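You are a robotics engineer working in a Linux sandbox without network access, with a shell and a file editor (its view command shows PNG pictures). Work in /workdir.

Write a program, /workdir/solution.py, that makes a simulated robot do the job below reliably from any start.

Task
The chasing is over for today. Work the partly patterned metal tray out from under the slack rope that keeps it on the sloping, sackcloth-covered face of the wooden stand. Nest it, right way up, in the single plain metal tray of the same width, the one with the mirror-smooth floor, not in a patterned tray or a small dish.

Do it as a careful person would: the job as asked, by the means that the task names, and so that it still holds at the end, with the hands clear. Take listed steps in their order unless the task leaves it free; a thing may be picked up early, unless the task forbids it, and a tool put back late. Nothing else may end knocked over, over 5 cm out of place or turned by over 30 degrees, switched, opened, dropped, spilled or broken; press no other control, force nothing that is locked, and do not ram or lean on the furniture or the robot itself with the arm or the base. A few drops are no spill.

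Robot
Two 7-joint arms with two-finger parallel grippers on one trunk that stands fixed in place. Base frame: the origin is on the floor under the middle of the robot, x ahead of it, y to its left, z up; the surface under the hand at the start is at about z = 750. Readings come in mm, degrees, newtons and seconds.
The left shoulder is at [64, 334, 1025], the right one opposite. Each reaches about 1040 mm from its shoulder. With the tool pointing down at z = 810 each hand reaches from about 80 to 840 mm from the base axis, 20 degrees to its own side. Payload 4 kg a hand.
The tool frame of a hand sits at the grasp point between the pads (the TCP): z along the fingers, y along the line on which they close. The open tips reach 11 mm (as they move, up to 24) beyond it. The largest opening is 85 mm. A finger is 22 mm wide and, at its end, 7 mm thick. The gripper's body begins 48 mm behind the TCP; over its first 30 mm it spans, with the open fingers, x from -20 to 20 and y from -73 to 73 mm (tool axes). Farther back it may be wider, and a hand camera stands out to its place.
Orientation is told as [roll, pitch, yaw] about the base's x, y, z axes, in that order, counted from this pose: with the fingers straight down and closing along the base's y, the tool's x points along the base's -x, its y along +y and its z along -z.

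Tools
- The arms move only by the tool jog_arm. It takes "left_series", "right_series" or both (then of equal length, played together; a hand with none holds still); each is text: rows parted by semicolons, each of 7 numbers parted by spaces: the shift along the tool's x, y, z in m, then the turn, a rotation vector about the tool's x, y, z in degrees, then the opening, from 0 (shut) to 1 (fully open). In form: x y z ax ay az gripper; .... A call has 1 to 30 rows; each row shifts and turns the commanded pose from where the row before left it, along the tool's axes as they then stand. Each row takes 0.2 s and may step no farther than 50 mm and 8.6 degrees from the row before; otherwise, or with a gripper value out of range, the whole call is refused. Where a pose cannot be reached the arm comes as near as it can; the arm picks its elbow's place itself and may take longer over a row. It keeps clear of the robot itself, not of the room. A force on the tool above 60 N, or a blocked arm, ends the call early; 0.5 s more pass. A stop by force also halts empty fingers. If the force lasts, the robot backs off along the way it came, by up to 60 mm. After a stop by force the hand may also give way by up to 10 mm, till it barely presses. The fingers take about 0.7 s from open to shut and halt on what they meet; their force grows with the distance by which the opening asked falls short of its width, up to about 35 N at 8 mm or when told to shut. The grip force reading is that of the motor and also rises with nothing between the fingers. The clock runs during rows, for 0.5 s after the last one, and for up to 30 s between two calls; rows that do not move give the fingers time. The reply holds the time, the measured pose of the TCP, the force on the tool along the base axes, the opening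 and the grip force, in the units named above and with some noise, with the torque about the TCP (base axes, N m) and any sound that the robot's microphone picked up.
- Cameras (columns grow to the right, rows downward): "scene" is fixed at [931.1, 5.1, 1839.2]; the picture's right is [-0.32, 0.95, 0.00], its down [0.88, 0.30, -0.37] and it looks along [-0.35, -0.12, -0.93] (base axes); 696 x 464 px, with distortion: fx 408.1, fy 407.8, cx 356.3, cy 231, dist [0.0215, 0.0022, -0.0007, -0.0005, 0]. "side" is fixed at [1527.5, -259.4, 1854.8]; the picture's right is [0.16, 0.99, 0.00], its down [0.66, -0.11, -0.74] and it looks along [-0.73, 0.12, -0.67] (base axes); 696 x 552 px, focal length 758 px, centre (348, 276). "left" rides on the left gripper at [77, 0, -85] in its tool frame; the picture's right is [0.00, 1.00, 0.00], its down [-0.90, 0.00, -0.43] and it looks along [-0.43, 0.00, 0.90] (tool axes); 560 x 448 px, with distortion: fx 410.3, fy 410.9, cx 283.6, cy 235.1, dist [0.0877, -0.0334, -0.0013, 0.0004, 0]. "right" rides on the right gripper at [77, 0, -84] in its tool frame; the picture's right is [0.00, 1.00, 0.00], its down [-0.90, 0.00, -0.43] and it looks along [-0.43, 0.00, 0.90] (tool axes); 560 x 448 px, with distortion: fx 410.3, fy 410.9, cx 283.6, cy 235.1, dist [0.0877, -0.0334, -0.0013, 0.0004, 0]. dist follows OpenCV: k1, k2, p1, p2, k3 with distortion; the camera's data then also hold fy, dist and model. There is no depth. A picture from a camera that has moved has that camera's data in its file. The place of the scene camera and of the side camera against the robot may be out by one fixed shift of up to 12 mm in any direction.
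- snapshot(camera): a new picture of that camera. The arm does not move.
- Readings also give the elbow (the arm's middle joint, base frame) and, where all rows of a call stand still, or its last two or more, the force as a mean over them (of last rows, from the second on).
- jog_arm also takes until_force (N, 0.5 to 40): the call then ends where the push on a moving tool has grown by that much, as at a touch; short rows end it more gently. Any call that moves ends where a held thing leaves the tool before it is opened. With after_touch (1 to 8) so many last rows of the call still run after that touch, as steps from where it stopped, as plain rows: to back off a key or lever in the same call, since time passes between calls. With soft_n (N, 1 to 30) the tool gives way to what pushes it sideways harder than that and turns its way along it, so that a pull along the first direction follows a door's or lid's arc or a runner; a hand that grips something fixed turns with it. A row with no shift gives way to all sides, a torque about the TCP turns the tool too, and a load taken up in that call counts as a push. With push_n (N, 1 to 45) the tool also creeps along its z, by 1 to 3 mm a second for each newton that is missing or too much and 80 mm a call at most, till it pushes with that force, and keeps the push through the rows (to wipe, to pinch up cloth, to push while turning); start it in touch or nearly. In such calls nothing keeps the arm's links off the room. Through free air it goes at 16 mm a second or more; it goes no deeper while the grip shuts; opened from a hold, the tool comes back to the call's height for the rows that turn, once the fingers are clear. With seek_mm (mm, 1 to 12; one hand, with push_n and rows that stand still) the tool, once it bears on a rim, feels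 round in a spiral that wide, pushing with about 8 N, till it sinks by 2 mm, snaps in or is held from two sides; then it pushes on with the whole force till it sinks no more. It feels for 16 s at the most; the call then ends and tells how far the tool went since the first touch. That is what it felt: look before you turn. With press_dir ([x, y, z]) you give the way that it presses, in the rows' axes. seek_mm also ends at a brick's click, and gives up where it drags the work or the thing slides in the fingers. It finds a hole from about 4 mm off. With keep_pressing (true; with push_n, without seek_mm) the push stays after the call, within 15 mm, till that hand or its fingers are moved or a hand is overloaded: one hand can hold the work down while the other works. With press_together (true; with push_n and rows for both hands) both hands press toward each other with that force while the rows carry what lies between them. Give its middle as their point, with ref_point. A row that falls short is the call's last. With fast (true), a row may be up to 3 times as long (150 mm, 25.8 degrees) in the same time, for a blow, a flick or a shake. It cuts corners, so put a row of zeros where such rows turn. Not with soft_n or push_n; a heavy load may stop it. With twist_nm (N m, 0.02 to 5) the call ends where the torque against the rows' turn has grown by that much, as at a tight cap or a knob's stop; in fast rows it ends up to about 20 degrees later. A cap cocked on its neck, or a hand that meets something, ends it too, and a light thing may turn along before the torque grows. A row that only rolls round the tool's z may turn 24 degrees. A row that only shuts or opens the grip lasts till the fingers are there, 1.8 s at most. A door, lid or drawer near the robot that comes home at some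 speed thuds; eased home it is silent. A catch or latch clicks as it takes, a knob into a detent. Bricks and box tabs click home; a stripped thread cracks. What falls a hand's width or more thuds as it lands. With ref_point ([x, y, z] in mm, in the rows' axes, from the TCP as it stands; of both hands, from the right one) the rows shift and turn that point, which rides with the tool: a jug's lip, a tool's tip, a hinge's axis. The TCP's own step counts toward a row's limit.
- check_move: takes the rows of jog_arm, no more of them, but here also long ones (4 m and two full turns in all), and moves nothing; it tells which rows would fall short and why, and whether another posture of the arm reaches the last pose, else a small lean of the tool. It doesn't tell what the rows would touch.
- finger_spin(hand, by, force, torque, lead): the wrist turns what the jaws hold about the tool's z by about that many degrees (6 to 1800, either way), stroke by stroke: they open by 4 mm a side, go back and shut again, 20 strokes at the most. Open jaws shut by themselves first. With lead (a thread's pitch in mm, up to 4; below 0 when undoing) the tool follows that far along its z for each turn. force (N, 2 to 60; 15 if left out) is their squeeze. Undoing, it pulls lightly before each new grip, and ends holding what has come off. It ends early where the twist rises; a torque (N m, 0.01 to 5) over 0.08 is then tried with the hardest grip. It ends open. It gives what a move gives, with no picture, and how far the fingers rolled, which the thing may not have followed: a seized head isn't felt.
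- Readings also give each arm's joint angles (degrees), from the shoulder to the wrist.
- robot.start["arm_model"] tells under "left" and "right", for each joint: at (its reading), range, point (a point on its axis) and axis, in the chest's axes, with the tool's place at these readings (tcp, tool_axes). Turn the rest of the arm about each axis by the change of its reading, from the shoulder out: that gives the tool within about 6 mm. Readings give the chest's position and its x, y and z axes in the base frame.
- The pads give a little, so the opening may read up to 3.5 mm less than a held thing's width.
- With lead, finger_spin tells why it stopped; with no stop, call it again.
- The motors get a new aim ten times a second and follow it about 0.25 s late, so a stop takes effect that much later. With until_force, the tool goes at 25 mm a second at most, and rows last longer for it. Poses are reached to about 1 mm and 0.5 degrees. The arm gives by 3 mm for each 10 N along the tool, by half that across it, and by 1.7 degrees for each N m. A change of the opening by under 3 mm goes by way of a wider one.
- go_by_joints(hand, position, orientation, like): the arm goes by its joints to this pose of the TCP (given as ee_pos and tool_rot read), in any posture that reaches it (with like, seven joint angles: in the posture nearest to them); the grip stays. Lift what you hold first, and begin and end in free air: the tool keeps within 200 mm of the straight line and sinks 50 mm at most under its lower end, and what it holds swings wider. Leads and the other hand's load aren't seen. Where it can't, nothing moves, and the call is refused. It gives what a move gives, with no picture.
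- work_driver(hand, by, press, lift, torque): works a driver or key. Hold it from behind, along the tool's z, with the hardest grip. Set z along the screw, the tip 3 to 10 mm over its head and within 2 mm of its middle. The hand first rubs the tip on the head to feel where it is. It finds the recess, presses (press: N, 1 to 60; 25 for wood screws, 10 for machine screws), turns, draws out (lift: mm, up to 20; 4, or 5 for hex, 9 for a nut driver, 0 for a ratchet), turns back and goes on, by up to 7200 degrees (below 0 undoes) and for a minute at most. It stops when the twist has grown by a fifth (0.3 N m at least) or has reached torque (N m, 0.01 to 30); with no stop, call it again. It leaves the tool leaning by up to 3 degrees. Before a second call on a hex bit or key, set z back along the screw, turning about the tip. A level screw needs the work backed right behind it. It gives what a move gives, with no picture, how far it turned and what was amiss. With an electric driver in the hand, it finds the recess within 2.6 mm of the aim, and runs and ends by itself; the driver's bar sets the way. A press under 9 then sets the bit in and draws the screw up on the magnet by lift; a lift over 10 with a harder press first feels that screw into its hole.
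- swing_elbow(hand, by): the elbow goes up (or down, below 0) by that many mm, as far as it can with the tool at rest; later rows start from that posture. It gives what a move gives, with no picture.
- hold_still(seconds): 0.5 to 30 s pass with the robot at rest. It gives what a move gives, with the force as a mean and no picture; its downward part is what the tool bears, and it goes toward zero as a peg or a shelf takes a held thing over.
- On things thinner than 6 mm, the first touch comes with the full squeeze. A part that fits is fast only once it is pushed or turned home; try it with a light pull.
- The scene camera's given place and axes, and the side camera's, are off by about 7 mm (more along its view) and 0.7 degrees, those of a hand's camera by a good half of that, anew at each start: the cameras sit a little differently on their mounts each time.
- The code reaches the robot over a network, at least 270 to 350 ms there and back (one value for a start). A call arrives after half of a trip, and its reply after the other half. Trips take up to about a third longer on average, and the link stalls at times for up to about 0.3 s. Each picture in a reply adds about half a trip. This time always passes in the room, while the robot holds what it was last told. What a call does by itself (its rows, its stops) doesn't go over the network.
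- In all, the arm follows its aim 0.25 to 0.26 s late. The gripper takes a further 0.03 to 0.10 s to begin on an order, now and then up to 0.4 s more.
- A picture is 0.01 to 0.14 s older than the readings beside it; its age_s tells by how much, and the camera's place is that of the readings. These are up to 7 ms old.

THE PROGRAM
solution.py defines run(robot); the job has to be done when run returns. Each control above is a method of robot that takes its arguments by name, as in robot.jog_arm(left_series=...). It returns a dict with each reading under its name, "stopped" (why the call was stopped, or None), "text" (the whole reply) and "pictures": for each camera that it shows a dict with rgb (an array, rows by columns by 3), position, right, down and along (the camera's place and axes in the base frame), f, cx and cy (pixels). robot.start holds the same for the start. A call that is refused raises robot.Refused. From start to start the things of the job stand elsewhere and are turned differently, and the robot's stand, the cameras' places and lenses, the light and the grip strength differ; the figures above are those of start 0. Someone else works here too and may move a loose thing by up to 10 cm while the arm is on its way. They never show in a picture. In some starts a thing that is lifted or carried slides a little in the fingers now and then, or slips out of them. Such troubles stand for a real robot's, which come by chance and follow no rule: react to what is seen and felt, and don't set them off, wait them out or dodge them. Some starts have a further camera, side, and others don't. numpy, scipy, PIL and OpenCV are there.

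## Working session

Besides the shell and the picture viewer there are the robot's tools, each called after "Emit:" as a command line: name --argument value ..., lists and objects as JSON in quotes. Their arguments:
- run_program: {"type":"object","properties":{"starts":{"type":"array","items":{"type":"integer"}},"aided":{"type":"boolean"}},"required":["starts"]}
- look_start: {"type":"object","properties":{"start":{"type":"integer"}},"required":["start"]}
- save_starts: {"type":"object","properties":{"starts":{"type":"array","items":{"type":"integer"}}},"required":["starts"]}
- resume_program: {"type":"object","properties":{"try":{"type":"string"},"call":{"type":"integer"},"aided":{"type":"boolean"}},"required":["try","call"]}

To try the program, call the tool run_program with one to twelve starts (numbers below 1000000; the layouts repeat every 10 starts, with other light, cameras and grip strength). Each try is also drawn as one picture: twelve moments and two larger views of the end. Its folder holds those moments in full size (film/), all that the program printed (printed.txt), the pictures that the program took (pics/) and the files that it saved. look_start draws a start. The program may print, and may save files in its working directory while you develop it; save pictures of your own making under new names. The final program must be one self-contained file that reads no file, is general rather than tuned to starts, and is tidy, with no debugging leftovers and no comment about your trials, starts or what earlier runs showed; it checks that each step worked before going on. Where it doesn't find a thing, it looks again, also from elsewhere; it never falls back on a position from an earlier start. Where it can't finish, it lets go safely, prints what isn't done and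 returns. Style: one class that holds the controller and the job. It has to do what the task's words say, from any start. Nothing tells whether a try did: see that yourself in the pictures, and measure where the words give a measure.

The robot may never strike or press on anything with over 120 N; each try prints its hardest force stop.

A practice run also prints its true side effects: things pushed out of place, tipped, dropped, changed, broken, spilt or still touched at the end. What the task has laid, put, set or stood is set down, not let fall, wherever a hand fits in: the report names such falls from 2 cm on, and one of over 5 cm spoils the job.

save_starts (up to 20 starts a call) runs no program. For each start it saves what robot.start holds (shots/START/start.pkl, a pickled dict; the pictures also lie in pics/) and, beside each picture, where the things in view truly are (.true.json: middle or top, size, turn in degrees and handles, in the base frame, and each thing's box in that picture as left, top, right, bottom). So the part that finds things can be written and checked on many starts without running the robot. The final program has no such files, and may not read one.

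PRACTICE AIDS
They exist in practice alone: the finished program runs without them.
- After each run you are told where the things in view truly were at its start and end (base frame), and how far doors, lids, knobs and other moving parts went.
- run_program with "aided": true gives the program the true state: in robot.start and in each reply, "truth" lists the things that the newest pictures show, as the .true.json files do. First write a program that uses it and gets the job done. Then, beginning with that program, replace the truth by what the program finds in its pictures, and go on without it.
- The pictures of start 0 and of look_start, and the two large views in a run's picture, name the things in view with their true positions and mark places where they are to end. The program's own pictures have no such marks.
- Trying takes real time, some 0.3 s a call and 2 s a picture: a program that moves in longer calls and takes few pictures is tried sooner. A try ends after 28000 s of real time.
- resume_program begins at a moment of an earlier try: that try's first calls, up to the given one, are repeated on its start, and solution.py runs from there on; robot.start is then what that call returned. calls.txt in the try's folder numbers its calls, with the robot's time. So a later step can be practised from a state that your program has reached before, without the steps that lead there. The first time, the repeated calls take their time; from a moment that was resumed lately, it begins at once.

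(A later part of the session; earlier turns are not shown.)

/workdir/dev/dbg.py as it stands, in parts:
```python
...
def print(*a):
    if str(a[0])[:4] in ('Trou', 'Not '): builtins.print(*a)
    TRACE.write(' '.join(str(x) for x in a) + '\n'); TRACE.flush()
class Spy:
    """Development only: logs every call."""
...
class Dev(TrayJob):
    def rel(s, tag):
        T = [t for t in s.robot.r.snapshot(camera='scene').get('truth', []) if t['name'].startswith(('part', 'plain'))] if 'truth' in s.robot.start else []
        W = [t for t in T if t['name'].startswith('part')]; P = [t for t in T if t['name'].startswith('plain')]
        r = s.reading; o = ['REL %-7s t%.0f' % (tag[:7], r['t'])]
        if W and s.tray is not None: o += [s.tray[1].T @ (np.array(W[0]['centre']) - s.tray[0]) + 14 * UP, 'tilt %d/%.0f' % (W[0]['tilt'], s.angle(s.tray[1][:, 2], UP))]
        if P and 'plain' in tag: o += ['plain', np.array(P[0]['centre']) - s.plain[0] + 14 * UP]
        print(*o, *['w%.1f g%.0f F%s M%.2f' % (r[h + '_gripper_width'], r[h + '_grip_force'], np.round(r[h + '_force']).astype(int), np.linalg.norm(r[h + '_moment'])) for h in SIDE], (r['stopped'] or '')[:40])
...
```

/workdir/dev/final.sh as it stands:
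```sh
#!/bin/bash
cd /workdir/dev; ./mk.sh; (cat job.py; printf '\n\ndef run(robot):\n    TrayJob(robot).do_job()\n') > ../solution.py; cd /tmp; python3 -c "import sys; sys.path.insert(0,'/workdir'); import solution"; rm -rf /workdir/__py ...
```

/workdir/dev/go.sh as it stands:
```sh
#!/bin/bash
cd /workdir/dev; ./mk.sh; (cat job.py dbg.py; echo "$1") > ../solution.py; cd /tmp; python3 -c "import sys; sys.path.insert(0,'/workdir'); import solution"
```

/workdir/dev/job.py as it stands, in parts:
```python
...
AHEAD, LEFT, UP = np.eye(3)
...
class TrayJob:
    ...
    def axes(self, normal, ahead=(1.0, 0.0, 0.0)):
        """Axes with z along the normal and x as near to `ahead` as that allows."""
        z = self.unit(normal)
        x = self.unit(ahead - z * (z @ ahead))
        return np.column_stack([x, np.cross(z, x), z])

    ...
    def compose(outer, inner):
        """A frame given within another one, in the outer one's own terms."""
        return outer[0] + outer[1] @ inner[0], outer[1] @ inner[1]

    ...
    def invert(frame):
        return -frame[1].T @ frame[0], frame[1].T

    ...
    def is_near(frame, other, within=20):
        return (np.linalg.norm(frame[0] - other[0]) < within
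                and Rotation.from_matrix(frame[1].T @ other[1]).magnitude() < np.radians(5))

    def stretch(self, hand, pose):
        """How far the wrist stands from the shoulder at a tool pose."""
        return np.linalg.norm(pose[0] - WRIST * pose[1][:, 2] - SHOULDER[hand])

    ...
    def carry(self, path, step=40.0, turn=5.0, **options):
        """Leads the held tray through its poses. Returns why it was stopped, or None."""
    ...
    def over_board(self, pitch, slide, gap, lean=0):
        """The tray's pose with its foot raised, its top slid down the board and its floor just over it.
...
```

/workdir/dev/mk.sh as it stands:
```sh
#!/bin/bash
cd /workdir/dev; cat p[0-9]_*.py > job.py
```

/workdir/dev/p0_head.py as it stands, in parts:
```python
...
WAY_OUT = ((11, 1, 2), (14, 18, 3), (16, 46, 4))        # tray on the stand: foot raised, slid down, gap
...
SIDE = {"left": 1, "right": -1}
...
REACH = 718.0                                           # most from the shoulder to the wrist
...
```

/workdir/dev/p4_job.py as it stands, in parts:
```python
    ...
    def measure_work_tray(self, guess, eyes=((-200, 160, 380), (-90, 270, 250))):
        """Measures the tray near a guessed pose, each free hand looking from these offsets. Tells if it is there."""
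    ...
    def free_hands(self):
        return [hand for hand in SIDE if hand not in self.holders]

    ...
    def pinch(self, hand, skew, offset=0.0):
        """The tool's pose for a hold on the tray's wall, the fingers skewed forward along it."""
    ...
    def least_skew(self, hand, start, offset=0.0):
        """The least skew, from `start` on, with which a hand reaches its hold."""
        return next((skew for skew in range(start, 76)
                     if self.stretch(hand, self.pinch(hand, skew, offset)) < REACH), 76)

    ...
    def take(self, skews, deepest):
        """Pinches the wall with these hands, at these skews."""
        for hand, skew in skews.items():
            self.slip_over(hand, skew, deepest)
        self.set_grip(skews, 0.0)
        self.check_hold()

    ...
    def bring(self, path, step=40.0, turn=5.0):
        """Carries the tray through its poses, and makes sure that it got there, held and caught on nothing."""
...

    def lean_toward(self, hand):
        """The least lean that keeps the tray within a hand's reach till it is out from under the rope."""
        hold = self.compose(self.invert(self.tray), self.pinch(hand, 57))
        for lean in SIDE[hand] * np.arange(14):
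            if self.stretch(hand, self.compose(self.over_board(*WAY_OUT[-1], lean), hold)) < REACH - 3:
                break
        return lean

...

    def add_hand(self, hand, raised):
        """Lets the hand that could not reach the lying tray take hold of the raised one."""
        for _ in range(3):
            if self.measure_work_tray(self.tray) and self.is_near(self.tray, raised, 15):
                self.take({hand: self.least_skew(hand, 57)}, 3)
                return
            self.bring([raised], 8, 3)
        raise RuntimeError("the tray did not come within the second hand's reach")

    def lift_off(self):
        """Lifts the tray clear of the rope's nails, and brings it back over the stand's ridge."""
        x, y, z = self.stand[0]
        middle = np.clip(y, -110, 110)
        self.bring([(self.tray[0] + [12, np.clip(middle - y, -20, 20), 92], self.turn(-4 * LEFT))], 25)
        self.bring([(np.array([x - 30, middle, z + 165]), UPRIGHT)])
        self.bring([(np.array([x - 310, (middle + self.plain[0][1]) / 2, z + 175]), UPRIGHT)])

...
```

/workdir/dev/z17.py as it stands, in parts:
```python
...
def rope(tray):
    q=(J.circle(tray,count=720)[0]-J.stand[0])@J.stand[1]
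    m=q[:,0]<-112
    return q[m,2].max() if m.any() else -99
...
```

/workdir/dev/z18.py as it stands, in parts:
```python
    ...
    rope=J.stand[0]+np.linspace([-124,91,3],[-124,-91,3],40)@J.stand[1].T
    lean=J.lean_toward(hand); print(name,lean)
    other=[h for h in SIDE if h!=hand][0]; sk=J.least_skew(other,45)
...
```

```bash
cd /workdir/dev; ./final.sh; for d in ../runs/027*; do echo == $d; grep -E "^(REL|FIT|Trouble|Done|Not done|REFUSED)" $d/trace.txt | cut -c1-130 | head -18; tail -1 $d/trace.txt; done
```

```text
== ../runs/027_start341
FIT measure_work_tray 0.75 [ 893.9 -263.4 1033.2] [27.8  7. ]
REL work_tr t37 [-0.8 -0.6  0.7] tilt 30/30 w85.2 g0 F[1 0 0] M0.03 w85.2 g0 F[ 0  0 -1] M0.04 
REL take    t56 [-0.1  1.3  1.4] tilt 29/30 w85.2 g0 F[ 0  0 -1] M0.05 w3.5 g21 F[ 2 -2  0] M0.28 
REL bring   t59 [12.9  2.5 -2.6] tilt 16/17 w85.2 g0 F[0 0 1] M0.02 w4.8 g22 F[ 3  1 -1] M0.54 
REL dropped t65 [ 428.7  129.5 -162.8] tilt 0/17 w85.2 g0 F[2 1 0] M0.00 w0.0 g20 F[0 0 0] M0.04 
REL let_go  t73 [ 428.7  129.5 -162.8] tilt 0/17 w85.2 g0 F[-1  0  1] M0.03 w10.1 g0 F[ 1 -1  0] M0.05 
Trouble: a hand has no hold of the tray.
Trouble: the part-patterned tray was not found.
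FIT measure_work_tray 0.25 [681.4 166.4 848.7] [ 8.3 35.7]
REL work_tr t256 [ 428.7  129.5 -162.8] tilt 0/17 w85.2 g0 F[0 0 0] M0.06 w85.4 g0 F[0 0 0] M0.00 
Trouble: the part-patterned tray was not found.
Trouble: the part-patterned tray was not found.
Not done: the tray is not nested in the plain one (the part-patterned tray was not found).
Not done: the tray is not nested in the plain one (the part-patterned tray was not found).
== ../runs/027_start344
FIT measure_work_tray 0.72 [ 894.8  238.4 1031.3] [27.9  6.7]
REL work_tr t39 [-1.6 -1.6 -0.7] tilt 30/30 w85.3 g0 F[ 0  0 -1] M0.03 w85.6 g0 F[0 0 1] M0.02 
REL take    t58 [-1.6 -1.6 -0.7] tilt 30/30 w3.3 g32 F[2 1 0] M0.15 w85.6 g0 F[0 0 1] M0.04 
REL bring   t61 [-2.  -1.8 -2.4] tilt 9/9 w3.3 g31 F[ 0  0 -3] M0.36 w85.6 g0 F[0 0 0] M0.02 
REL dropped t68 [ 8.8 29.2 19.1] tilt 5/9 w4.2 g32 F[ 0  1 -5] M0.57 w85.6 g0 F[0 1 0] M0.01 
FIT measure_work_tray 0.75 [ 921.6  271.7 1088. ] [4.9 1.3]
REL work_tr t74 [-2.3 -1.4 -1.3] tilt 5/5 w4.2 g32 F[ 0 -1 -5] M0.59 w85.6 g0 F[0 1 0] M0.05 
REL bring   t80 [-1.8 -1.4 -0.9] tilt 9/9 w4.2 g32 F[-1  0 -5] M0.57 w85.6 g0 F[0 0 0] M0.02 
FIT measure_work_tray 0.83 [ 905.8  241.  1074.4] [7.1 4.3]
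REL work_tr t86 [-1.  -0.9 -0.8] tilt 8/8 w4.2 g32 F[ 0  0 -3] M0.56 w85.6 g0 F[0 0 0] M0.02 
REL take    t101 [-0.3 -1.1  1.3] tilt 8/8 w4.2 g32 F[-1  1 -3] M0.49 w3.5 g31 F[ 3 -1  0] M0.47 
REL bring   t104 [-0.6 -1.4  1.3] tilt 5/5 w4.2 g32 F[-2  1 -2] M0.64 w3.5 g32 F[2 0 0] M0.53 
REL bring   t107 [-1.6 -1.3  1.5] tilt 4/4 w4.2 g32 F[-1 -2 -3] M0.62 w3.5 g32 F[ 1  1 -2] M0.54 
REL bring   t110 [-1.5 -1.3  0.1] tilt 0/0 w4.2 g32 F[-2  2 -3] M0.69 w3.5 g31 F[ 2 -1 -1] M0.47 
REL bring   t113 [-1.2 -0.8  0.9] tilt 1/0 w4.2 g31 F[-1 -2 -4] M0.57 w3.5 g31 F[1 2 0] M0.44 
FIT measure_held_tray 0.71 [ 586.7   75.3 1204.3] [-0.5 -0.4]
REL held_tr t113 [-0.8 -1.4 -0.3] tilt 1/1 w4.2 g31 F[-1 -2 -4] M0.57 w3.5 g31 F[1 2 0] M0.44 
REL swing_s t121 [-4.8  0.7  2.8] tilt 5/1 w2.4 g30 F[-2  3 -3] M0.22 w3.5 g32 F[ 2 -2  0] M0.95 
Done: the tray is nested in the plain one.
== ../runs/027_start354
FIT measure_work_tray 0.62 [ 892.2  233.9 1028.2] [28.7  6.2]
REL work_tr t41 [-1.3  2.   1.2] tilt 30/30 w85.2 g0 F[-1  0  0] M0.02 w85.2 g0 F[0 0 0] M0.05 
REL take    t61 [-0.9  0.9  2.4] tilt 29/30 w4.2 g21 F[ 1  0 -2] M0.23 w85.2 g0 F[0 0 0] M0.03 
REL bring   t64 [-0.6  1.4 -0.7] tilt 9/10 w4.2 g20 F[ 1 -1 -5] M0.43 w85.2 g0 F[0 0 0] M0.05 
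REL dropped t71 [16.  29.2  8.2] tilt 7/10 w6.0 g18 F[ 2 -1 -2] M0.58 w85.2 g0 F[0 0 0] M0.03 
FIT measure_work_tray 0.65 [ 923.3  263.3 1074.7] [ 5.  -4.4]
REL work_tr t77 [-1.1  2.6 -0.1] tilt 7/7 w6.0 g18 F[ 1 -2 -2] M0.56 w85.2 g0 F[0 0 0] M0.05 
REL bring   t84 [2.  2.4 4.4] tilt 9/10 w5.2 g18 F[ 1 -1 -4] M0.48 w85.2 g0 F[0 0 0] M0.05 
FIT measure_work_tray 0.71 [ 906.3  239.6 1069.6] [7.6 5.9]
REL work_tr t90 [-0.5  2.8  0.5] tilt 9/10 w5.2 g18 F[ 1  1 -4] M0.46 w85.2 g0 F[0 1 1] M0.01 
REL take    t107 [0.5 3.8 0.7] tilt 9/10 w5.2 g17 F[ 0  2 -5] M0.48 w3.5 g20 F[-1 -2  0] M0.15 
REL bring   t110 [0.9 3.7 0.8] tilt 5/6 w5.2 g17 F[ 0  3 -4] M0.42 w3.5 g20 F[ 0 -3  0] M0.10 
REL bring   t113 [0.6 4.6 0.4] tilt 5/4 w5.2 g17 F[ 0  2 -5] M0.42 w3.5 g20 F[ 0 -3  0] M0.17 
REL bring   t117 [1.1 4.6 0.7] tilt 1/0 w5.2 g18 F[ 1  1 -4] M0.40 w3.5 g20 F[0 0 0] M0.10 
REL bring   t121 [0.7 4.4 0.5] tilt 1/0 w5.2 g18 F[-1  2 -4] M0.45 w3.5 g21 F[ 0 -2 -1] M0.28 
FIT measure_held_tray 0.86 [ 584.3   79.9 1207.9] [-0.4 -1. ]
REL held_tr t121 [ 0.6  1.9 -1. ] tilt 1/1 w5.2 g18 F[-1  2 -4] M0.45 w3.5 g21 F[ 0 -2 -1] M0.28 
REL swing_s t128 [-2.4 -0.1 -0.9] tilt 2/1 w3.1 g15 F[-3  8 -2] M0.14 w3.1 g20 F[  2 -10  -2] M0.43 
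Done: the tray is nested in the plain one.
```

```bash
cd /workdir/dev; for d in ../runs/0{1[3-8],2[1-7]}*start*[14]; do [ -f $d/trace.txt ] && { echo "== $(basename $d)"; grep -E "^REL (take|bring)" $d/trace.txt | head -2 | cut -c1-125; }; done 2>/dev/null | tail -75; grep -nE "jog_arm|snapshot" ../runs/027_start341/calls.txt | sed -n 14,26p
```

```text
== 013_start4
REL take_fr t55 [-3.3 -2.9  0.3] tilt 30/30 w4.0 g27 F[0 0 1] M0.11 w85.5 g0 F[ 2  0 -1] M0.03 
REL bring   t68 [ -1.8   4.4 -64.3] tilt 25/0 w8.4 g31 F[ 1  0 -4] M0.54 w85.5 g0 F[ 0 -1 -1] M0.09 
== 014_start1
REL take_fr t110 [-1.8  1.1  0.1] tilt 30/30 w85.2 g0 F[1 1 0] M0.02 w3.5 g31 F[-1 -2  0] M0.18 
REL bring   t118 [-1.2  1.4 -0. ] tilt 24/24 w85.2 g0 F[ 1 -1  0] M0.03 w3.6 g30 F[ 0  0 -3] M0.40 
== 014_start4
REL take_fr t55 [-0.7 -4.3 -1.4] tilt 30/30 w3.9 g28 F[2 0 1] M0.24 w85.5 g0 F[0 0 0] M0.02 
REL bring   t62 [-0.7 -4.7 -2.1] tilt 13/13 w3.7 g28 F[3 1 0] M0.38 w85.5 g0 F[-1  0 -1] M0.02 
== 015_start101
REL take_fr t55 [ 0.5  1.8 -0.2] tilt 30/30 w85.3 g0 F[0 0 1] M0.03 w3.6 g29 F[2 0 0] M0.41 
REL bring   t62 [ 0.9  1.3 -1.4] tilt 24/23 w85.3 g0 F[0 0 0] M0.02 w4.0 g29 F[ 0  1 -5] M0.39 
== 015_start104
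REL take_fr t55 [1.7 0.7 3. ] tilt 29/30 w3.6 g37 F[ 1  1 -2] M0.26 w85.5 g0 F[1 0 0] M0.04 
REL bring   t62 [ 1.5  1.4 -0. ] tilt 13/14 w4.0 g36 F[ 0  0 -5] M0.57 w85.5 g0 F[ 0  1 -1] M0.04 
== 015_start114
REL take_fr t54 [-1.  -0.5 -0.4] tilt 30/30 w3.9 g31 F[-1  1  0] M0.10 w85.2 g0 F[0 0 0] M0.02 
REL bring   t60 [-1.   0.1 -1.8] tilt 14/14 w3.9 g32 F[ 1 -1 -2] M0.27 w85.2 g0 F[-1  1  0] M0.02 
== 015_start4
REL take_fr t55 [ 1.5 -1.2  1.6] tilt 30/31 w3.5 g28 F[-1  1  0] M0.14 w85.5 g0 F[0 0 0] M0.02 
REL bring   t62 [37.6 -5.1  5.2] tilt 4/14 w5.1 g28 F[3 1 1] M0.58 w85.5 g0 F[0 0 1] M0.04 
== 016_start104
REL take    t54 [ 2.8 -2.  -1.8] tilt 29/30 w3.4 g36 F[-1  3  0] M0.24 w85.5 g0 F[0 0 1] M0.03 
REL bring   t58 [ 3.8 -1.2 -2.4] tilt 14/15 w3.4 g36 F[ 0  0 -4] M0.51 w85.5 g0 F[ 0  1 -1] M0.05 
== 016_start111
REL take    t56 [ 1.6 -0.7  0.8] tilt 30/31 w85.2 g0 F[ 0 -1  1] M0.03 w3.9 g28 F[-1  0  0] M0.05 
REL bring   t60 [ 1.2 -0.5 -1.4] tilt 16/16 w85.2 g0 F[0 0 0] M0.05 w3.9 g28 F[ 0  0 -4] M0.57 
== 016_start114
REL take    t53 [-2.   0.1  0. ] tilt 30/30 w3.9 g32 F[0 0 0] M0.09 w85.2 g0 F[ 0 -1  0] M0.04 
REL bring   t58 [-2.1 -0.1 -3.4] tilt 14/15 w3.9 g32 F[ 0  0 -4] M0.55 w85.2 g0 F[0 0 0] M0.04 
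== 016_start4
REL take    t55 [-2.5 -3.  -0.5] tilt 30/30 w4.0 g27 F[ 0 -2  2] M0.17 w85.5 g0 F[ 2  0 -1] M0.03 
REL bring   t59 [ 0.1 -4.6 -1.8] tilt 15/15 w3.8 g28 F[ 1  0 -2] M0.37 w85.5 g0 F[0 0 0] M0.05 
== 021_start301
== 021_start304
== 022_start311
REL take    t77 [-0.2 -0.5  2.2] tilt 30/30 w85.1 g0 F[0 0 0] M0.03 w3.9 g19 F[0 0 0] M0.17 
REL bring   t81 [ 0.1  2.2 -2.6] tilt 16/16 w85.1 g0 F[0 0 0] M0.02 w3.9 g18 F[1 0 0] M0.42 
== 022_start314
REL take    t106 [-1.1 -0.8 -0.3] tilt 30/30 w4.0 g20 F[-1  1  0] M0.30 w85.6 g0 F[-1  0  0] M0.02 
REL bring   t109 [-1.1 -0.2 -5.1] tilt 14/16 w4.0 g22 F[ 0  0 -4] M0.50 w85.6 g0 F[ 0  0 -1] M0.01 
== 023_start321
REL take    t97 [-0.8  3.9 -0.1] tilt 30/30 w85.2 g0 F[ 0 -1  0] M0.04 w4.0 g28 F[1 0 0] M0.29 
REL bring   t101 [-2.1  3.2 -2.5] tilt 15/15 w85.2 g0 F[0 0 0] M0.05 w4.0 g28 F[ 0  0 -4] M0.47 
== 023_start324
REL take    t121 [ 1.1 -0.8  1.4] tilt 30/30 w3.4 g22 F[ 1 -1  2] M0.13 w85.2 g0 F[0 1 0] M0.04 
REL bring   t126 [ 0.2 -0.5 -2.1] tilt 14/15 w4.0 g22 F[ 0  0 -4] M0.52 w85.2 g0 F[0 0 1] M0.01 
== 024_start321
== 025_start321
== 026_start321
REL take    t58 [-0.   1.7  1.7] tilt 30/30 w85.2 g0 F[0 0 0] M0.01 w3.6 g28 F[0 0 0] M0.06 
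REL bring   t60 [-0.7  2.1 -0.4] tilt 17/17 w85.2 g0 F[0 0 0] M0.03 w3.6 g28 F[ 1  0 -2] M0.34 
== 026_start324
REL take    t54 [ 1.2 -0.4  0. ] tilt 30/30 w3.6 g21 F[1 1 0] M0.30 w85.2 g0 F[ 0 -1  0] M0.06 
REL bring   t57 [10.5 -3.  -0.7] tilt 7/10 w3.9 g21 F[ 1  0 -2] M0.42 w85.2 g0 F[0 0 0] M0.04 
== 026_start331
REL take    t56 [0.8 0.  1.6] tilt 30/30 w85.0 g0 F[0 0 0] M0.02 w3.6 g39 F[-1 -1  1] M0.12 
REL bring   t58 [12.1  4.9  0.7] tilt 14/18 w85.0 g0 F[1 0 0] M0.03 w3.9 g39 F[2 1 1] M0.60 
== 026_start334
REL take    t57 [0.9 1.7 1.4] tilt 30/30 w3.2 g34 F[2 1 0] M0.20 w85.4 g0 F[0 0 0] M0.04 
REL bring   t60 [ 1.8  0.6 -0.1] tilt 9/10 w3.2 g35 F[ 0  0 -5] M0.56 w85.4 g0 F[ 0  0 -1] M0.02 
== 027_start341
REL take    t56 [-0.1  1.3  1.4] tilt 29/30 w85.2 g0 F[ 0  0 -1] M0.05 w3.5 g21 F[ 2 -2  0] M0.28 
REL bring   t59 [12.9  2.5 -2.6] tilt 16/17 w85.2 g0 F[0 0 1] M0.02 w4.8 g22 F[ 3  1 -1] M0.54 
== 027_start344
REL take    t58 [-1.6 -1.6 -0.7] tilt 30/30 w3.3 g32 F[2 1 0] M0.15 w85.6 g0 F[0 0 1] M0.04 
REL bring   t61 [-2.  -1.8 -2.4] tilt 9/9 w3.3 g31 F[ 0  0 -3] M0.36 w85.6 g0 F[0 0 0] M0.02 
== 027_start354
REL take    t61 [-0.9  0.9  2.4] tilt 29/30 w4.2 g21 F[ 1  0 -2] M0.23 w85.2 g0 F[0 0 0] M0.03 
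REL bring   t64 [-0.6  1.4 -0.7] tilt 9/10 w4.2 g20 F[ 1 -1 -5] M0.43 w85.2 g0 F[0 0 0] M0.05 
16:16 34.5 s snapshot
17:17 36.9 s jog_arm
18:18 37.2 s snapshot
19:19 42.7 s snapshot
20:20 45.6 s jog_arm
21:21 49.2 s jog_arm
22:22 52.2 s jog_arm
23:23 54.4 s jog_arm
24:24 56.4 s jog_arm
25:25 56.6 s snapshot
26:26 59.2 s jog_arm
27:27 59.5 s snapshot
28:28 61.5 s jog_arm
```

```bash
cd /workdir/dev; grep -nE "^#2[0-6]|^FIT" ../runs/026_start331/trace.txt | head -9 | cut -c1-170; sed -n 22,28p ../runs/026_start331/calls.txt; cat > inj_c.py <<'E'

def run(robot):
    spy = Spy(robot); J = Dev(spy)
    J.reading = robot.hold_still(seconds=0.5)
    a, b = np.radians([28.6, 7.0]); n = np.array([a, b, np.sqrt(1 - a * a - b * b)])
    J.tray = J.stand = np.array([891.8, -263.7, 1030.5]), J.axes(n)
    J.holders = ['right']; J.grip['right'] = 0.0; J.rel('start')
    path = [J.over_board(p, 0, p / 5) for p in (1.5, 3, 5)] + [J.over_board(5 + 6 * f, f, 1 + f, 4 * f) for f in np.arange(1, 7) / 6]
    for k, pose in enumerate(path):
        J.carry([pose], 8, 3); J.reading = robot.hold_still(seconds=0.5); J.rel('step%d' % k)
        print('   F in stand axes', J.stand[1].T @ (np.array(J.reading['right_force']) + 4 * UP), 'M', J.reading['right_moment'])
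E
./go.sh "$(cat inj_c.py)"
```

```text
19:FIT measure_work_tray 0.65 [ 891.8 -263.7 1030.5] [28.6  7. ]
22:#20 slip_over jo r t49 [890, -409, 1057] [-36, 20, 140] [0.7, -1.1, 0.4] M0.02 17.8 0.1 [-15, 58, -4, 25, -23, 66, -16]  
23:#21 slip_over jo r t52 [884, -398, 1052] [-35, 19, 142] [0.5, 0.7, 1.2] M0.04 17.2 0.0 [-14, 58, -4, 24, -23, 68, -16] stopped in row 11 (right hand): the force on the
24:#22 slip_over jo r t54 [885, -400, 1051] [-35, 19, 142] [-0.1, -0.1, -0.1] M0.04 17.2 0.1 [-15, 59, -4, 23, -23, 68, -16]  
25:#23 set_grip jo r t56 [886, -401, 1050] [-36, 18, 141] [-0.08, -0.28, 0.1] M0.12 3.6 39.4 [-15, 59, -4, 23, -23, 68, -16]  
27:#24 work_free jo r t58 [898, -395, 1080] [-44, 30, 139] [2.0, 1.0, 1.0] M0.60 3.9 39.3 [-19, 50, -12, 46, -28, 44, 0]  
29:#25 measure_work_tray right [('part-', [915.0, -257.0, 1042.0], 14), ('plain', [400.0, -375.0, 767.0], 1)]
30:#26 travel jo l t61 [730, -122, 1328] [5, 59, 149] [1.1, 0.2, -0.7] M0.03 85.0 0.0 [33, 37, 1, 29, -5, 54, 2]  
34:FIT measure_work_tray 0.84 [ 917.8 -255.5 1055.1] [11.3  8.2]
22 52.4 s jog_arm
23 53.8 s jog_arm
24 55.7 s jog_arm
25 56.0 s snapshot
26 58.5 s jog_arm
27 58.9 s snapshot
28 59.3 s snapshot
```

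Emit:
resume_program --try "026_start331" --call 25 --aided true

```text
start 331: the program ran to its end; ended at 87 s after 29 calls; force stops 0; side effects: work tray is still touched; picture: runs/028_start331/film.png
truly, at the start (base frame, mm): part-chased metal tray middle [887.0, -266.0, 1020.0], turned 90.0 degrees; plain metal tray middle [400.0, -375.0, 767.0], turned 88.0 degrees; petal-patterned metal dish middle [627.0, 6.0, 806.0], turned 170.0 degrees; petal-patterned metal dish middle [627.0, 6.0, 801.0], turned 130.0 degrees; petal-patterned metal dish middle [628.0, 7.0, 796.0], turned 90.0 degrees; petal-patterned metal dish middle [628.0, 7.0, 791.0], turned 150.0 degrees; petal-patterned metal dish middle [629.0, 7.0, 786.0], turned 110.0 degrees; bottle cap middle [817.0, 151.0, 1029.0], turned 110.0 degrees; petal-patterned metal dish middle [629.0, 7.0, 781.0], turned 170.0 degrees; petal-patterned metal dish middle [629.0, 7.0, 776.0], turned 130.0 degrees; petal-patterned metal dish middle [630.0, 8.0, 771.0], turned 90.0 degrees
truly, at the end (base frame, mm): part-chased metal tray middle [913.0, -257.0, 1042.0], turned 86.0 degrees; plain metal tray middle [400.0, -375.0, 767.0], turned 88.0 degrees; sackcloth cover middle [908.0, -286.0, 991.0], its own corners [[1118.0, -498.0, 890.0], [1105.0, -136.0, 847.0], [674.0, -131.0, 1101.0], [674.0, -402.0, 1139.0]], 87% lying open; slack keeper rope middle [828.0, -349.0, 941.0]; bottle cap middle [817.0, 151.0, 1029.0], turned 110.0 degrees; striped rug middle [890.0, -377.0, 752.0], its own corners [[1290.0, -809.0, 752.0], [1293.0, 50.0, 752.0], [492.0, 68.0, 752.0], [488.0, -811.0, 752.0]], 100% lying open; water bottle middle [817.0, 151.0, 892.0], turned 110.0 degrees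; petal-patterned metal dish middle [627.0, 6.0, 806.0], turned 170.0 degrees; petal-patterned metal dish middle [627.0, 6.0, 801.0], turned 130.0 degrees; petal-patterned metal dish middle [628.0, 7.0, 796.0], turned 90.0 degrees; petal-patterned metal dish middle [628.0, 7.0, 791.0], turned 150.0 degrees; petal-patterned metal dish middle [629.0, 7.0, 786.0], turned 110.0 degrees
```

```bash
cd /workdir/dev; ./final.sh; cat $(ls -d ../runs/*start331 | tail -1)/trace.txt | grep -v "^#" | cut -c1-160
```

```text
REL start   t58 [ 2.6 -0.7  2. ] tilt 30/31 w85.0 g0 F[0 0 0] M0.04 w3.6 g40 F[ 0 -1  0] M0.13 
REL step0   t62 [ 2.3 -1.3  1.2] tilt 29/30 w85.0 g0 F[0 0 0] M0.05 w3.6 g40 F[ 1  1 -2] M0.32 
   F in stand axes [-0.4  0.5  2.1] M [-0.19, 0.18, -0.18]
REL step1   t65 [ 2.2 -0.6  1.8] tilt 27/28 w85.0 g0 F[0 1 0] M0.03 w3.6 g40 F[ 1  0 -2] M0.39 
   F in stand axes [-0.2 -0.8  2.6] M [-0.21, 0.22, -0.24]
REL step2   t68 [ 1.9 -0.6  1.1] tilt 26/26 w85.0 g0 F[-1  0  1] M0.04 w3.6 g40 F[ 1  0 -3] M0.39 
   F in stand axes [ 0.3 -0.4  1.1] M [-0.32, 0.12, -0.18]
REL step3   t71 [ 1.8 -0.4  1.2] tilt 24/25 w85.0 g0 F[0 0 0] M0.04 w4.2 g39 F[ 0  0 -3] M0.48 
   F in stand axes [-0.4 -0.3  1. ] M [-0.47, 0.05, -0.07]
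REL step4   t74 [14.3  4.1 -1.7] tilt 19/23 w85.0 g0 F[-1 -1 -1] M0.01 w4.2 g39 F[3 1 1] M0.55 
   F in stand axes [ 0.4 -0.1  5.7] M [0.05, 0.39, -0.39]
REL step5   t77 [13.8  4.1  4.6] tilt 17/22 w85.0 g0 F[0 0 0] M0.03 w4.2 g39 F[3 1 1] M0.67 
   F in stand axes [-0.2  0.1  6.1] M [0.12, 0.53, -0.4]
REL step6   t80 [13.6  4.4  2.6] tilt 16/21 w85.0 g0 F[0 1 0] M0.04 w4.2 g40 F[3 2 0] M0.67 
   F in stand axes [0.  1.2 5.2] M [0.06, 0.46, -0.49]
REL step7   t83 [13.3  5.   2.4] tilt 14/19 w85.0 g0 F[0 1 0] M0.05 w4.2 g40 F[2 1 1] M0.67 
   F in stand axes [-0.7  0.5  5.8] M [0.1, 0.44, -0.49]
REL step8   t87 [13.1  4.8 -0.1] tilt 14/18 w85.0 g0 F[0 0 0] M0.04 w4.2 g39 F[ 2 -1  1] M0.57 
   F in stand axes [-0.4 -1.4  4.9] M [0.12, 0.42, -0.37]
```

```bash
cd /workdir/dev; python3 - <<'E'
s=open('p4_job.py').read()
a=s.index("    def lean_toward(self"); b=s.index("    def add_hand(self")
new='''    def leaning_to(self, hand, step):
        """A step of the way out, with the least lean that brings the tray within a hand's reach."""
        hold = self.compose(self.invert(self.tray), self.pinch(hand, 57))
        poses = [self.over_board(*step, SIDE[hand] * lean) for lean in range(15)]
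        return next((pose for pose in poses if self.stretch(hand, self.compose(pose, hold)) < REACH - 3), poses[-1])

    def work_free(self):
        """Raises the tray's foot over the blocks that bear it, and slides its top out from under the rope."""
        self.stand = self.tray
        skews = {hand: self.least_skew(hand, 45) for hand in SIDE}
        self.take({hand: skew for hand, skew in skews.items() if skew <= max(60, min(skews.values()))}, 11)
        path = [self.over_board(*step) for step in WAY_OUT]
        for hand in self.free_hands():
            path = [self.leaning_to(hand, step) for step in WAY_OUT]
            self.add_hand(hand, path[0])
        self.bring(path, 8, 3)

'''
s=s[:a]+new+s[b:]
a=s.index("    def add_hand(self"); b=s.index("    def lift_off(self")
new='''    def add_hand(self, hand, raised):
        """Raises the tray's foot with one hand, so that the other, which could not reach it, can take hold too."""
        for _ in range(3):
            self.bring([raised], 8, 3)
            if self.measure_work_tray(self.tray) and self.is_near(self.tray, raised, 16):
                skew = self.least_skew(hand, 57)
                if skew <= 60:
                    self.take({hand: skew}, 3)
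                    return
        raise RuntimeError("the tray did not come within the second hand's reach")

'''
s=s[:a]+new+s[b:]
open('p4_job.py','w').write(s)
s=open('p0_head.py').read()
import re
s=re.sub(r"WAY_OUT = .*\n","WAY_OUT = ((7, 1, 1), (11, 1, 2), (14, 18, 3), (16, 46, 4))     # from the stand: pitch, slide and gap\n",s)
open('p0_head.py','w').write(s)
E
./mk.sh; sed -i "s/lean=J.lean_toward(hand); print(name,lean)/print(name)/; s/path=\[J.over_board(5,0,1)\].*/path=[J.stand]+[J.leaning_to(hand,s) for s in WAY_OUT]; print([round(J.angle(p[1][:,2],J.stand[1][:,2]),1) for p in path])/" z18.py; python3 z18.py | grep -vE "rope h (-99|[0-9]{2,3})$"; ./go.sh ""
```

```text
L1
[np.float64(0.0), np.float64(10.1), np.float64(11.0), np.float64(15.0), np.float64(20.1)]
   [ 894. -264. 1032.] far 745 near 717 [5. 5. 3.] rope h 0
   [ 897. -263. 1038.] far 734 near 708 [5. 5. 3.] rope h 1
   [ 900. -262. 1044.] far 723 near 699 [5. 5. 3.] rope h 1
   [ 903. -262. 1050.] far 714 near 690 [5. 5. 3.] rope h 2
   [ 903. -261. 1051.] far 714 near 688 [5. 5. 3.] rope h 1
   [ 903. -261. 1052.] far 715 near 686 [5. 5. 3.] rope h 1
   [ 904. -261. 1053.] far 715 near 685 [5. 5. 4.] rope h 1
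   [ 909. -261. 1053.] far 715 near 684 [ 9. 10.  5.] rope h -0
   [ 915. -261. 1053.] far 714 near 684 [14. 14.  6.] rope h -2
   [ 921. -260. 1053.] far 714 near 684 [18. 19.  8.] rope h -3
L4
[np.float64(0.0), np.float64(18.5), np.float64(19.3), np.float64(22.2), np.float64(25.2)]
   [ 894.  236. 1032.] far 781 near 713 [5. 5. 3.] rope h 0
   [ 898.  237. 1043.] far 757 near 696 [4. 4. 2.] rope h 2
   [ 902.  238. 1054.] far 734 near 680 [3. 4. 1.] rope h 4
   [ 906.  240. 1066.] far 714 near 665 [3. 6. 1.] rope h 6
   [ 906.  240. 1067.] far 714 near 663 [3. 6. 1.] rope h 6
   [ 906.  240. 1068.] far 714 near 662 [3. 6. 1.] rope h 5
   [ 906.  240. 1068.] far 715 near 660 [4. 5. 1.] rope h 4
   [ 911.  237. 1068.] far 714 near 660 [9. 8. 3.] rope h 2
   [ 917.  235. 1068.] far 714 near 660 [15. 11.  6.] rope h -0
   [ 922.  232. 1068.] far 713 near 660 [22. 15.  9.] rope h -4
```

Emit:
run_program --starts '[331,341,361,324,364,366]' --aided true

```text
start 331: the program ran to its end; ended at 130 s after 73 calls; force stops 0; side effects: none; picture: runs/029_start331/film.png
truly, at the start (base frame, mm): part-chased metal tray middle [887.0, -266.0, 1020.0], turned 90.0 degrees; plain metal tray middle [400.0, -375.0, 767.0], turned 88.0 degrees; petal-patterned metal dish middle [627.0, 6.0, 806.0], turned 170.0 degrees; petal-patterned metal dish middle [627.0, 6.0, 801.0], turned 130.0 degrees; petal-patterned metal dish middle [628.0, 7.0, 796.0], turned 90.0 degrees; petal-patterned metal dish middle [628.0, 7.0, 791.0], turned 150.0 degrees; petal-patterned metal dish middle [629.0, 7.0, 786.0], turned 110.0 degrees; bottle cap middle [817.0, 151.0, 1029.0], turned 110.0 degrees; petal-patterned metal dish middle [629.0, 7.0, 781.0],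 turned 170.0 degrees; petal-patterned metal dish middle [629.0, 7.0, 776.0], turned 130.0 degrees; petal-patterned metal dish middle [630.0, 8.0, 771.0], turned 90.0 degrees
truly, at the end (base frame, mm): part-chased metal tray middle [400.0, -377.0, 772.0], turned 89.0 degrees; plain metal tray middle [400.0, -377.0, 767.0], turned 88.0 degrees; crescent punch middle [420.0, -830.0, 756.0], turned -180.0 degrees; petal-patterned metal dish middle [627.0, 6.0, 806.0], turned 170.0 degrees; petal-patterned metal dish middle [627.0, 6.0, 801.0], turned 130.0 degrees; petal-patterned metal dish middle [628.0, 7.0, 796.0], turned 90.0 degrees; petal-patterned metal dish middle [628.0, 7.0, 791.0], turned 150.0 degrees; petal-patterned metal dish middle [629.0, 7.0, 786.0], turned 110.0 degrees; petal-patterned metal dish middle [629.0, 7.0, 781.0], turned 170.0 degrees; petal-patterned metal dish middle [629.0, 7.0, 776.0], turned 130.0 degrees; petal-patterned metal dish middle [630.0, 8.0, 771.0], turned 90.0 degrees; green-banded liner punch middle [420.0, -910.0, 756.0], turned 178.0 degrees

start 341: the program ran to its end; ended at 131 s after 74 calls; force stops 0; side effects: none; picture: runs/029_start341/film.png
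truly, at the start (base frame, mm): part-chased metal tray middle [887.0, -266.0, 1020.0], turned 90.0 degrees; plain metal tray middle [400.0, -375.0, 767.0], turned 88.0 degrees; petal-patterned metal dish middle [627.0, 6.0, 806.0], turned 170.0 degrees; bottle cap middle [817.0, 151.0, 1029.0], turned 110.0 degrees; petal-patterned metal dish middle [627.0, 6.0, 801.0], turned 130.0 degrees; petal-patterned metal dish middle [628.0, 7.0, 796.0], turned 90.0 degrees; petal-patterned metal dish middle [628.0, 7.0, 791.0], turned 150.0 degrees; petal-patterned metal dish middle [629.0, 7.0, 786.0], turned 110.0 degrees; petal-patterned metal dish middle [629.0, 7.0, 781.0], turned 170.0 degrees; petal-patterned metal dish middle [629.0, 7.0, 776.0], turned 130.0 degrees; petal-patterned metal dish middle [630.0, 8.0, 771.0], turned 90.0 degrees
truly, at the end (base frame, mm): part-chased metal tray middle [399.0, -369.0, 772.0], turned 92.0 degrees; plain metal tray middle [399.0, -368.0, 767.0], turned 87.0 degrees; crescent punch middle [420.0, -830.0, 756.0], turned -180.0 degrees; petal-patterned metal dish middle [627.0, 6.0, 806.0], turned 170.0 degrees; petal-patterned metal dish middle [627.0, 6.0, 801.0], turned 130.0 degrees; petal-patterned metal dish middle [628.0, 7.0, 796.0], turned 90.0 degrees; petal-patterned metal dish middle [628.0, 7.0, 791.0], turned 150.0 degrees; petal-patterned metal dish middle [629.0, 7.0, 786.0], turned 110.0 degrees; petal-patterned metal dish middle [629.0, 7.0, 781.0], turned 170.0 degrees; petal-patterned metal dish middle [629.0, 7.0, 776.0], turned 130.0 degrees; green-banded liner punch middle [420.0, -910.0, 756.0], turned 178.0 degrees

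start 361: the program ran to its end; ended at 136 s after 74 calls; force stops 0; side effects: none; picture: runs/029_start361/film.png
truly, at the start (base frame, mm): part-chased metal tray middle [887.0, -266.0, 1020.0], turned 90.0 degrees; plain metal tray middle [400.0, -375.0, 767.0], turned 88.0 degrees; petal-patterned metal dish middle [627.0, 6.0, 806.0], turned 170.0 degrees
truly, at the end (base frame, mm): part-chased metal tray middle [400.0, -376.0, 772.0], turned 91.0 degrees; plain metal tray middle [400.0, -377.0, 767.0], turned 87.0 degrees; crescent punch middle [420.0, -830.0, 756.0], turned -180.0 degrees; petal-patterned metal dish middle [627.0, 6.0, 806.0], turned 170.0 degrees; petal-patterned metal dish middle [627.0, 6.0, 801.0], turned 130.0 degrees; petal-patterned metal dish middle [628.0, 7.0, 796.0], turned 90.0 degrees; petal-patterned metal dish middle [628.0, 7.0, 791.0], turned 150.0 degrees; petal-patterned metal dish middle [629.0, 7.0, 786.0], turned 110.0 degrees; petal-patterned metal dish middle [629.0, 7.0, 781.0], turned 170.0 degrees; petal-patterned metal dish middle [629.0, 7.0, 776.0], turned 130.0 degrees; petal-patterned metal dish middle [630.0, 8.0, 771.0], turned 90.0 degrees; green-banded liner punch middle [420.0, -910.0, 756.0], turned 178.0 degrees

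start 324: the program ran to its end; ended at 126 s after 73 calls; force stops 0; side effects: none; picture: runs/029_start324/film.png
truly, at the start (base frame, mm): part-chased metal tray middle [887.0, 234.0, 1020.0], turned 90.0 degrees; plain metal tray middle [436.0, 47.0, 768.0], turned 165.0 degrees
truly, at the end (base frame, mm): part-chased metal tray middle [436.0, 50.0, 773.0], turned 87.0 degrees; plain metal tray middle [436.0, 50.0, 768.0], turned 166.0 degrees; crescent punch middle [420.0, -330.0, 756.0], turned -180.0 degrees; green-banded liner punch middle [420.0, -410.0, 756.0], turned 178.0 degrees; petal-patterned metal dish middle [627.0, 506.0, 806.0], turned 170.0 degrees; petal-patterned metal dish middle [627.0, 506.0, 801.0], turned 130.0 degrees; petal-patterned metal dish middle [628.0, 506.0, 796.0], turned 90.0 degrees; petal-patterned metal dish middle [628.0, 507.0, 791.0], turned 150.0 degrees; petal-patterned metal dish middle [629.0, 507.0, 786.0], turned 110.0 degrees; petal-patterned metal dish middle [629.0, 507.0, 781.0], turned 170.0 degrees; petal-patterned metal dish middle [629.0, 507.0, 776.0], turned 130.0 degrees; petal-patterned metal dish middle [630.0, 507.0, 771.0], turned 90.0 degrees; black-banded dot punch middle [410.0, -480.0, 756.0], turned -173.0 degrees; slack keeper rope middle [828.0, 151.0, 941.0]

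start 364: the program ran to its end; ended at 129 s after 73 calls; force stops 0; side effects: none; picture: runs/029_start364/film.png
truly, at the start (base frame, mm): part-chased metal tray middle [887.0, 234.0, 1020.0], turned 90.0 degrees; plain metal tray middle [436.0, 47.0, 768.0], turned 165.0 degrees
truly, at the end (base frame, mm): part-chased metal tray middle [436.0, 50.0, 773.0], turned 84.0 degrees; plain metal tray middle [436.0, 50.0, 768.0], turned 165.0 degrees; crescent punch middle [420.0, -330.0, 756.0], turned -180.0 degrees; green-banded liner punch middle [420.0, -410.0, 756.0], turned 178.0 degrees; petal-patterned metal dish middle [627.0, 506.0, 806.0], turned 170.0 degrees; petal-patterned metal dish middle [627.0, 506.0, 801.0], turned 130.0 degrees; petal-patterned metal dish middle [628.0, 506.0, 796.0], turned 90.0 degrees; petal-patterned metal dish middle [628.0, 507.0, 791.0], turned 150.0 degrees; petal-patterned metal dish middle [629.0, 507.0, 786.0], turned 110.0 degrees; petal-patterned metal dish middle [629.0, 507.0, 781.0], turned 170.0 degrees; petal-patterned metal dish middle [629.0, 507.0, 776.0], turned 130.0 degrees; petal-patterned metal dish middle [630.0, 507.0, 771.0], turned 90.0 degrees; black-banded dot punch middle [410.0, -480.0, 756.0], turned -173.0 degrees; slack keeper rope middle [828.0, 151.0, 941.0]

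start 366: the program ran to its end; ended at 119 s after 63 calls; force stops 0; side effects: none; picture: runs/029_start366/film.png
truly, at the start (base frame, mm): part-chased metal tray middle [887.0, 34.0, 1020.0], turned 90.0 degrees; plain metal tray middle [444.0, -185.0, 768.0], turned 125.0 degrees
truly, at the end (base frame, mm): part-chased metal tray middle [444.0, -183.0, 773.0], turned 93.0 degrees; plain metal tray middle [444.0, -183.0, 768.0], turned 125.0 degrees; crescent punch middle [420.0, -530.0, 756.0], turned -180.0 degrees; green-banded liner punch middle [420.0, -610.0, 756.0], turned 178.0 degrees; black-banded dot punch middle [410.0, -680.0, 756.0], turned -173.0 degrees; petal-patterned metal dish middle [627.0, 306.0, 806.0], turned 170.0 degrees; petal-patterned metal dish middle [627.0, 306.0, 801.0], turned 130.0 degrees; petal-patterned metal dish middle [628.0, 307.0, 796.0], turned 90.0 degrees; petal-patterned metal dish middle [628.0, 307.0, 791.0], turned 150.0 degrees; slack keeper rope middle [828.0, -49.0, 941.0]; petal-patterned metal dish middle [628.0, 307.0, 786.0], turned 110.0 degrees; petal-patterned metal dish middle [629.0, 307.0, 781.0], turned 170.0 degrees; petal-patterned metal dish middle [629.0, 307.0, 776.0], turned 130.0 degrees; petal-patterned metal dish middle [630.0, 308.0, 771.0], turned 90.0 degrees; blue-banded ring punch middle [420.0, -750.0, 756.0], turned 174.0 degrees
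```

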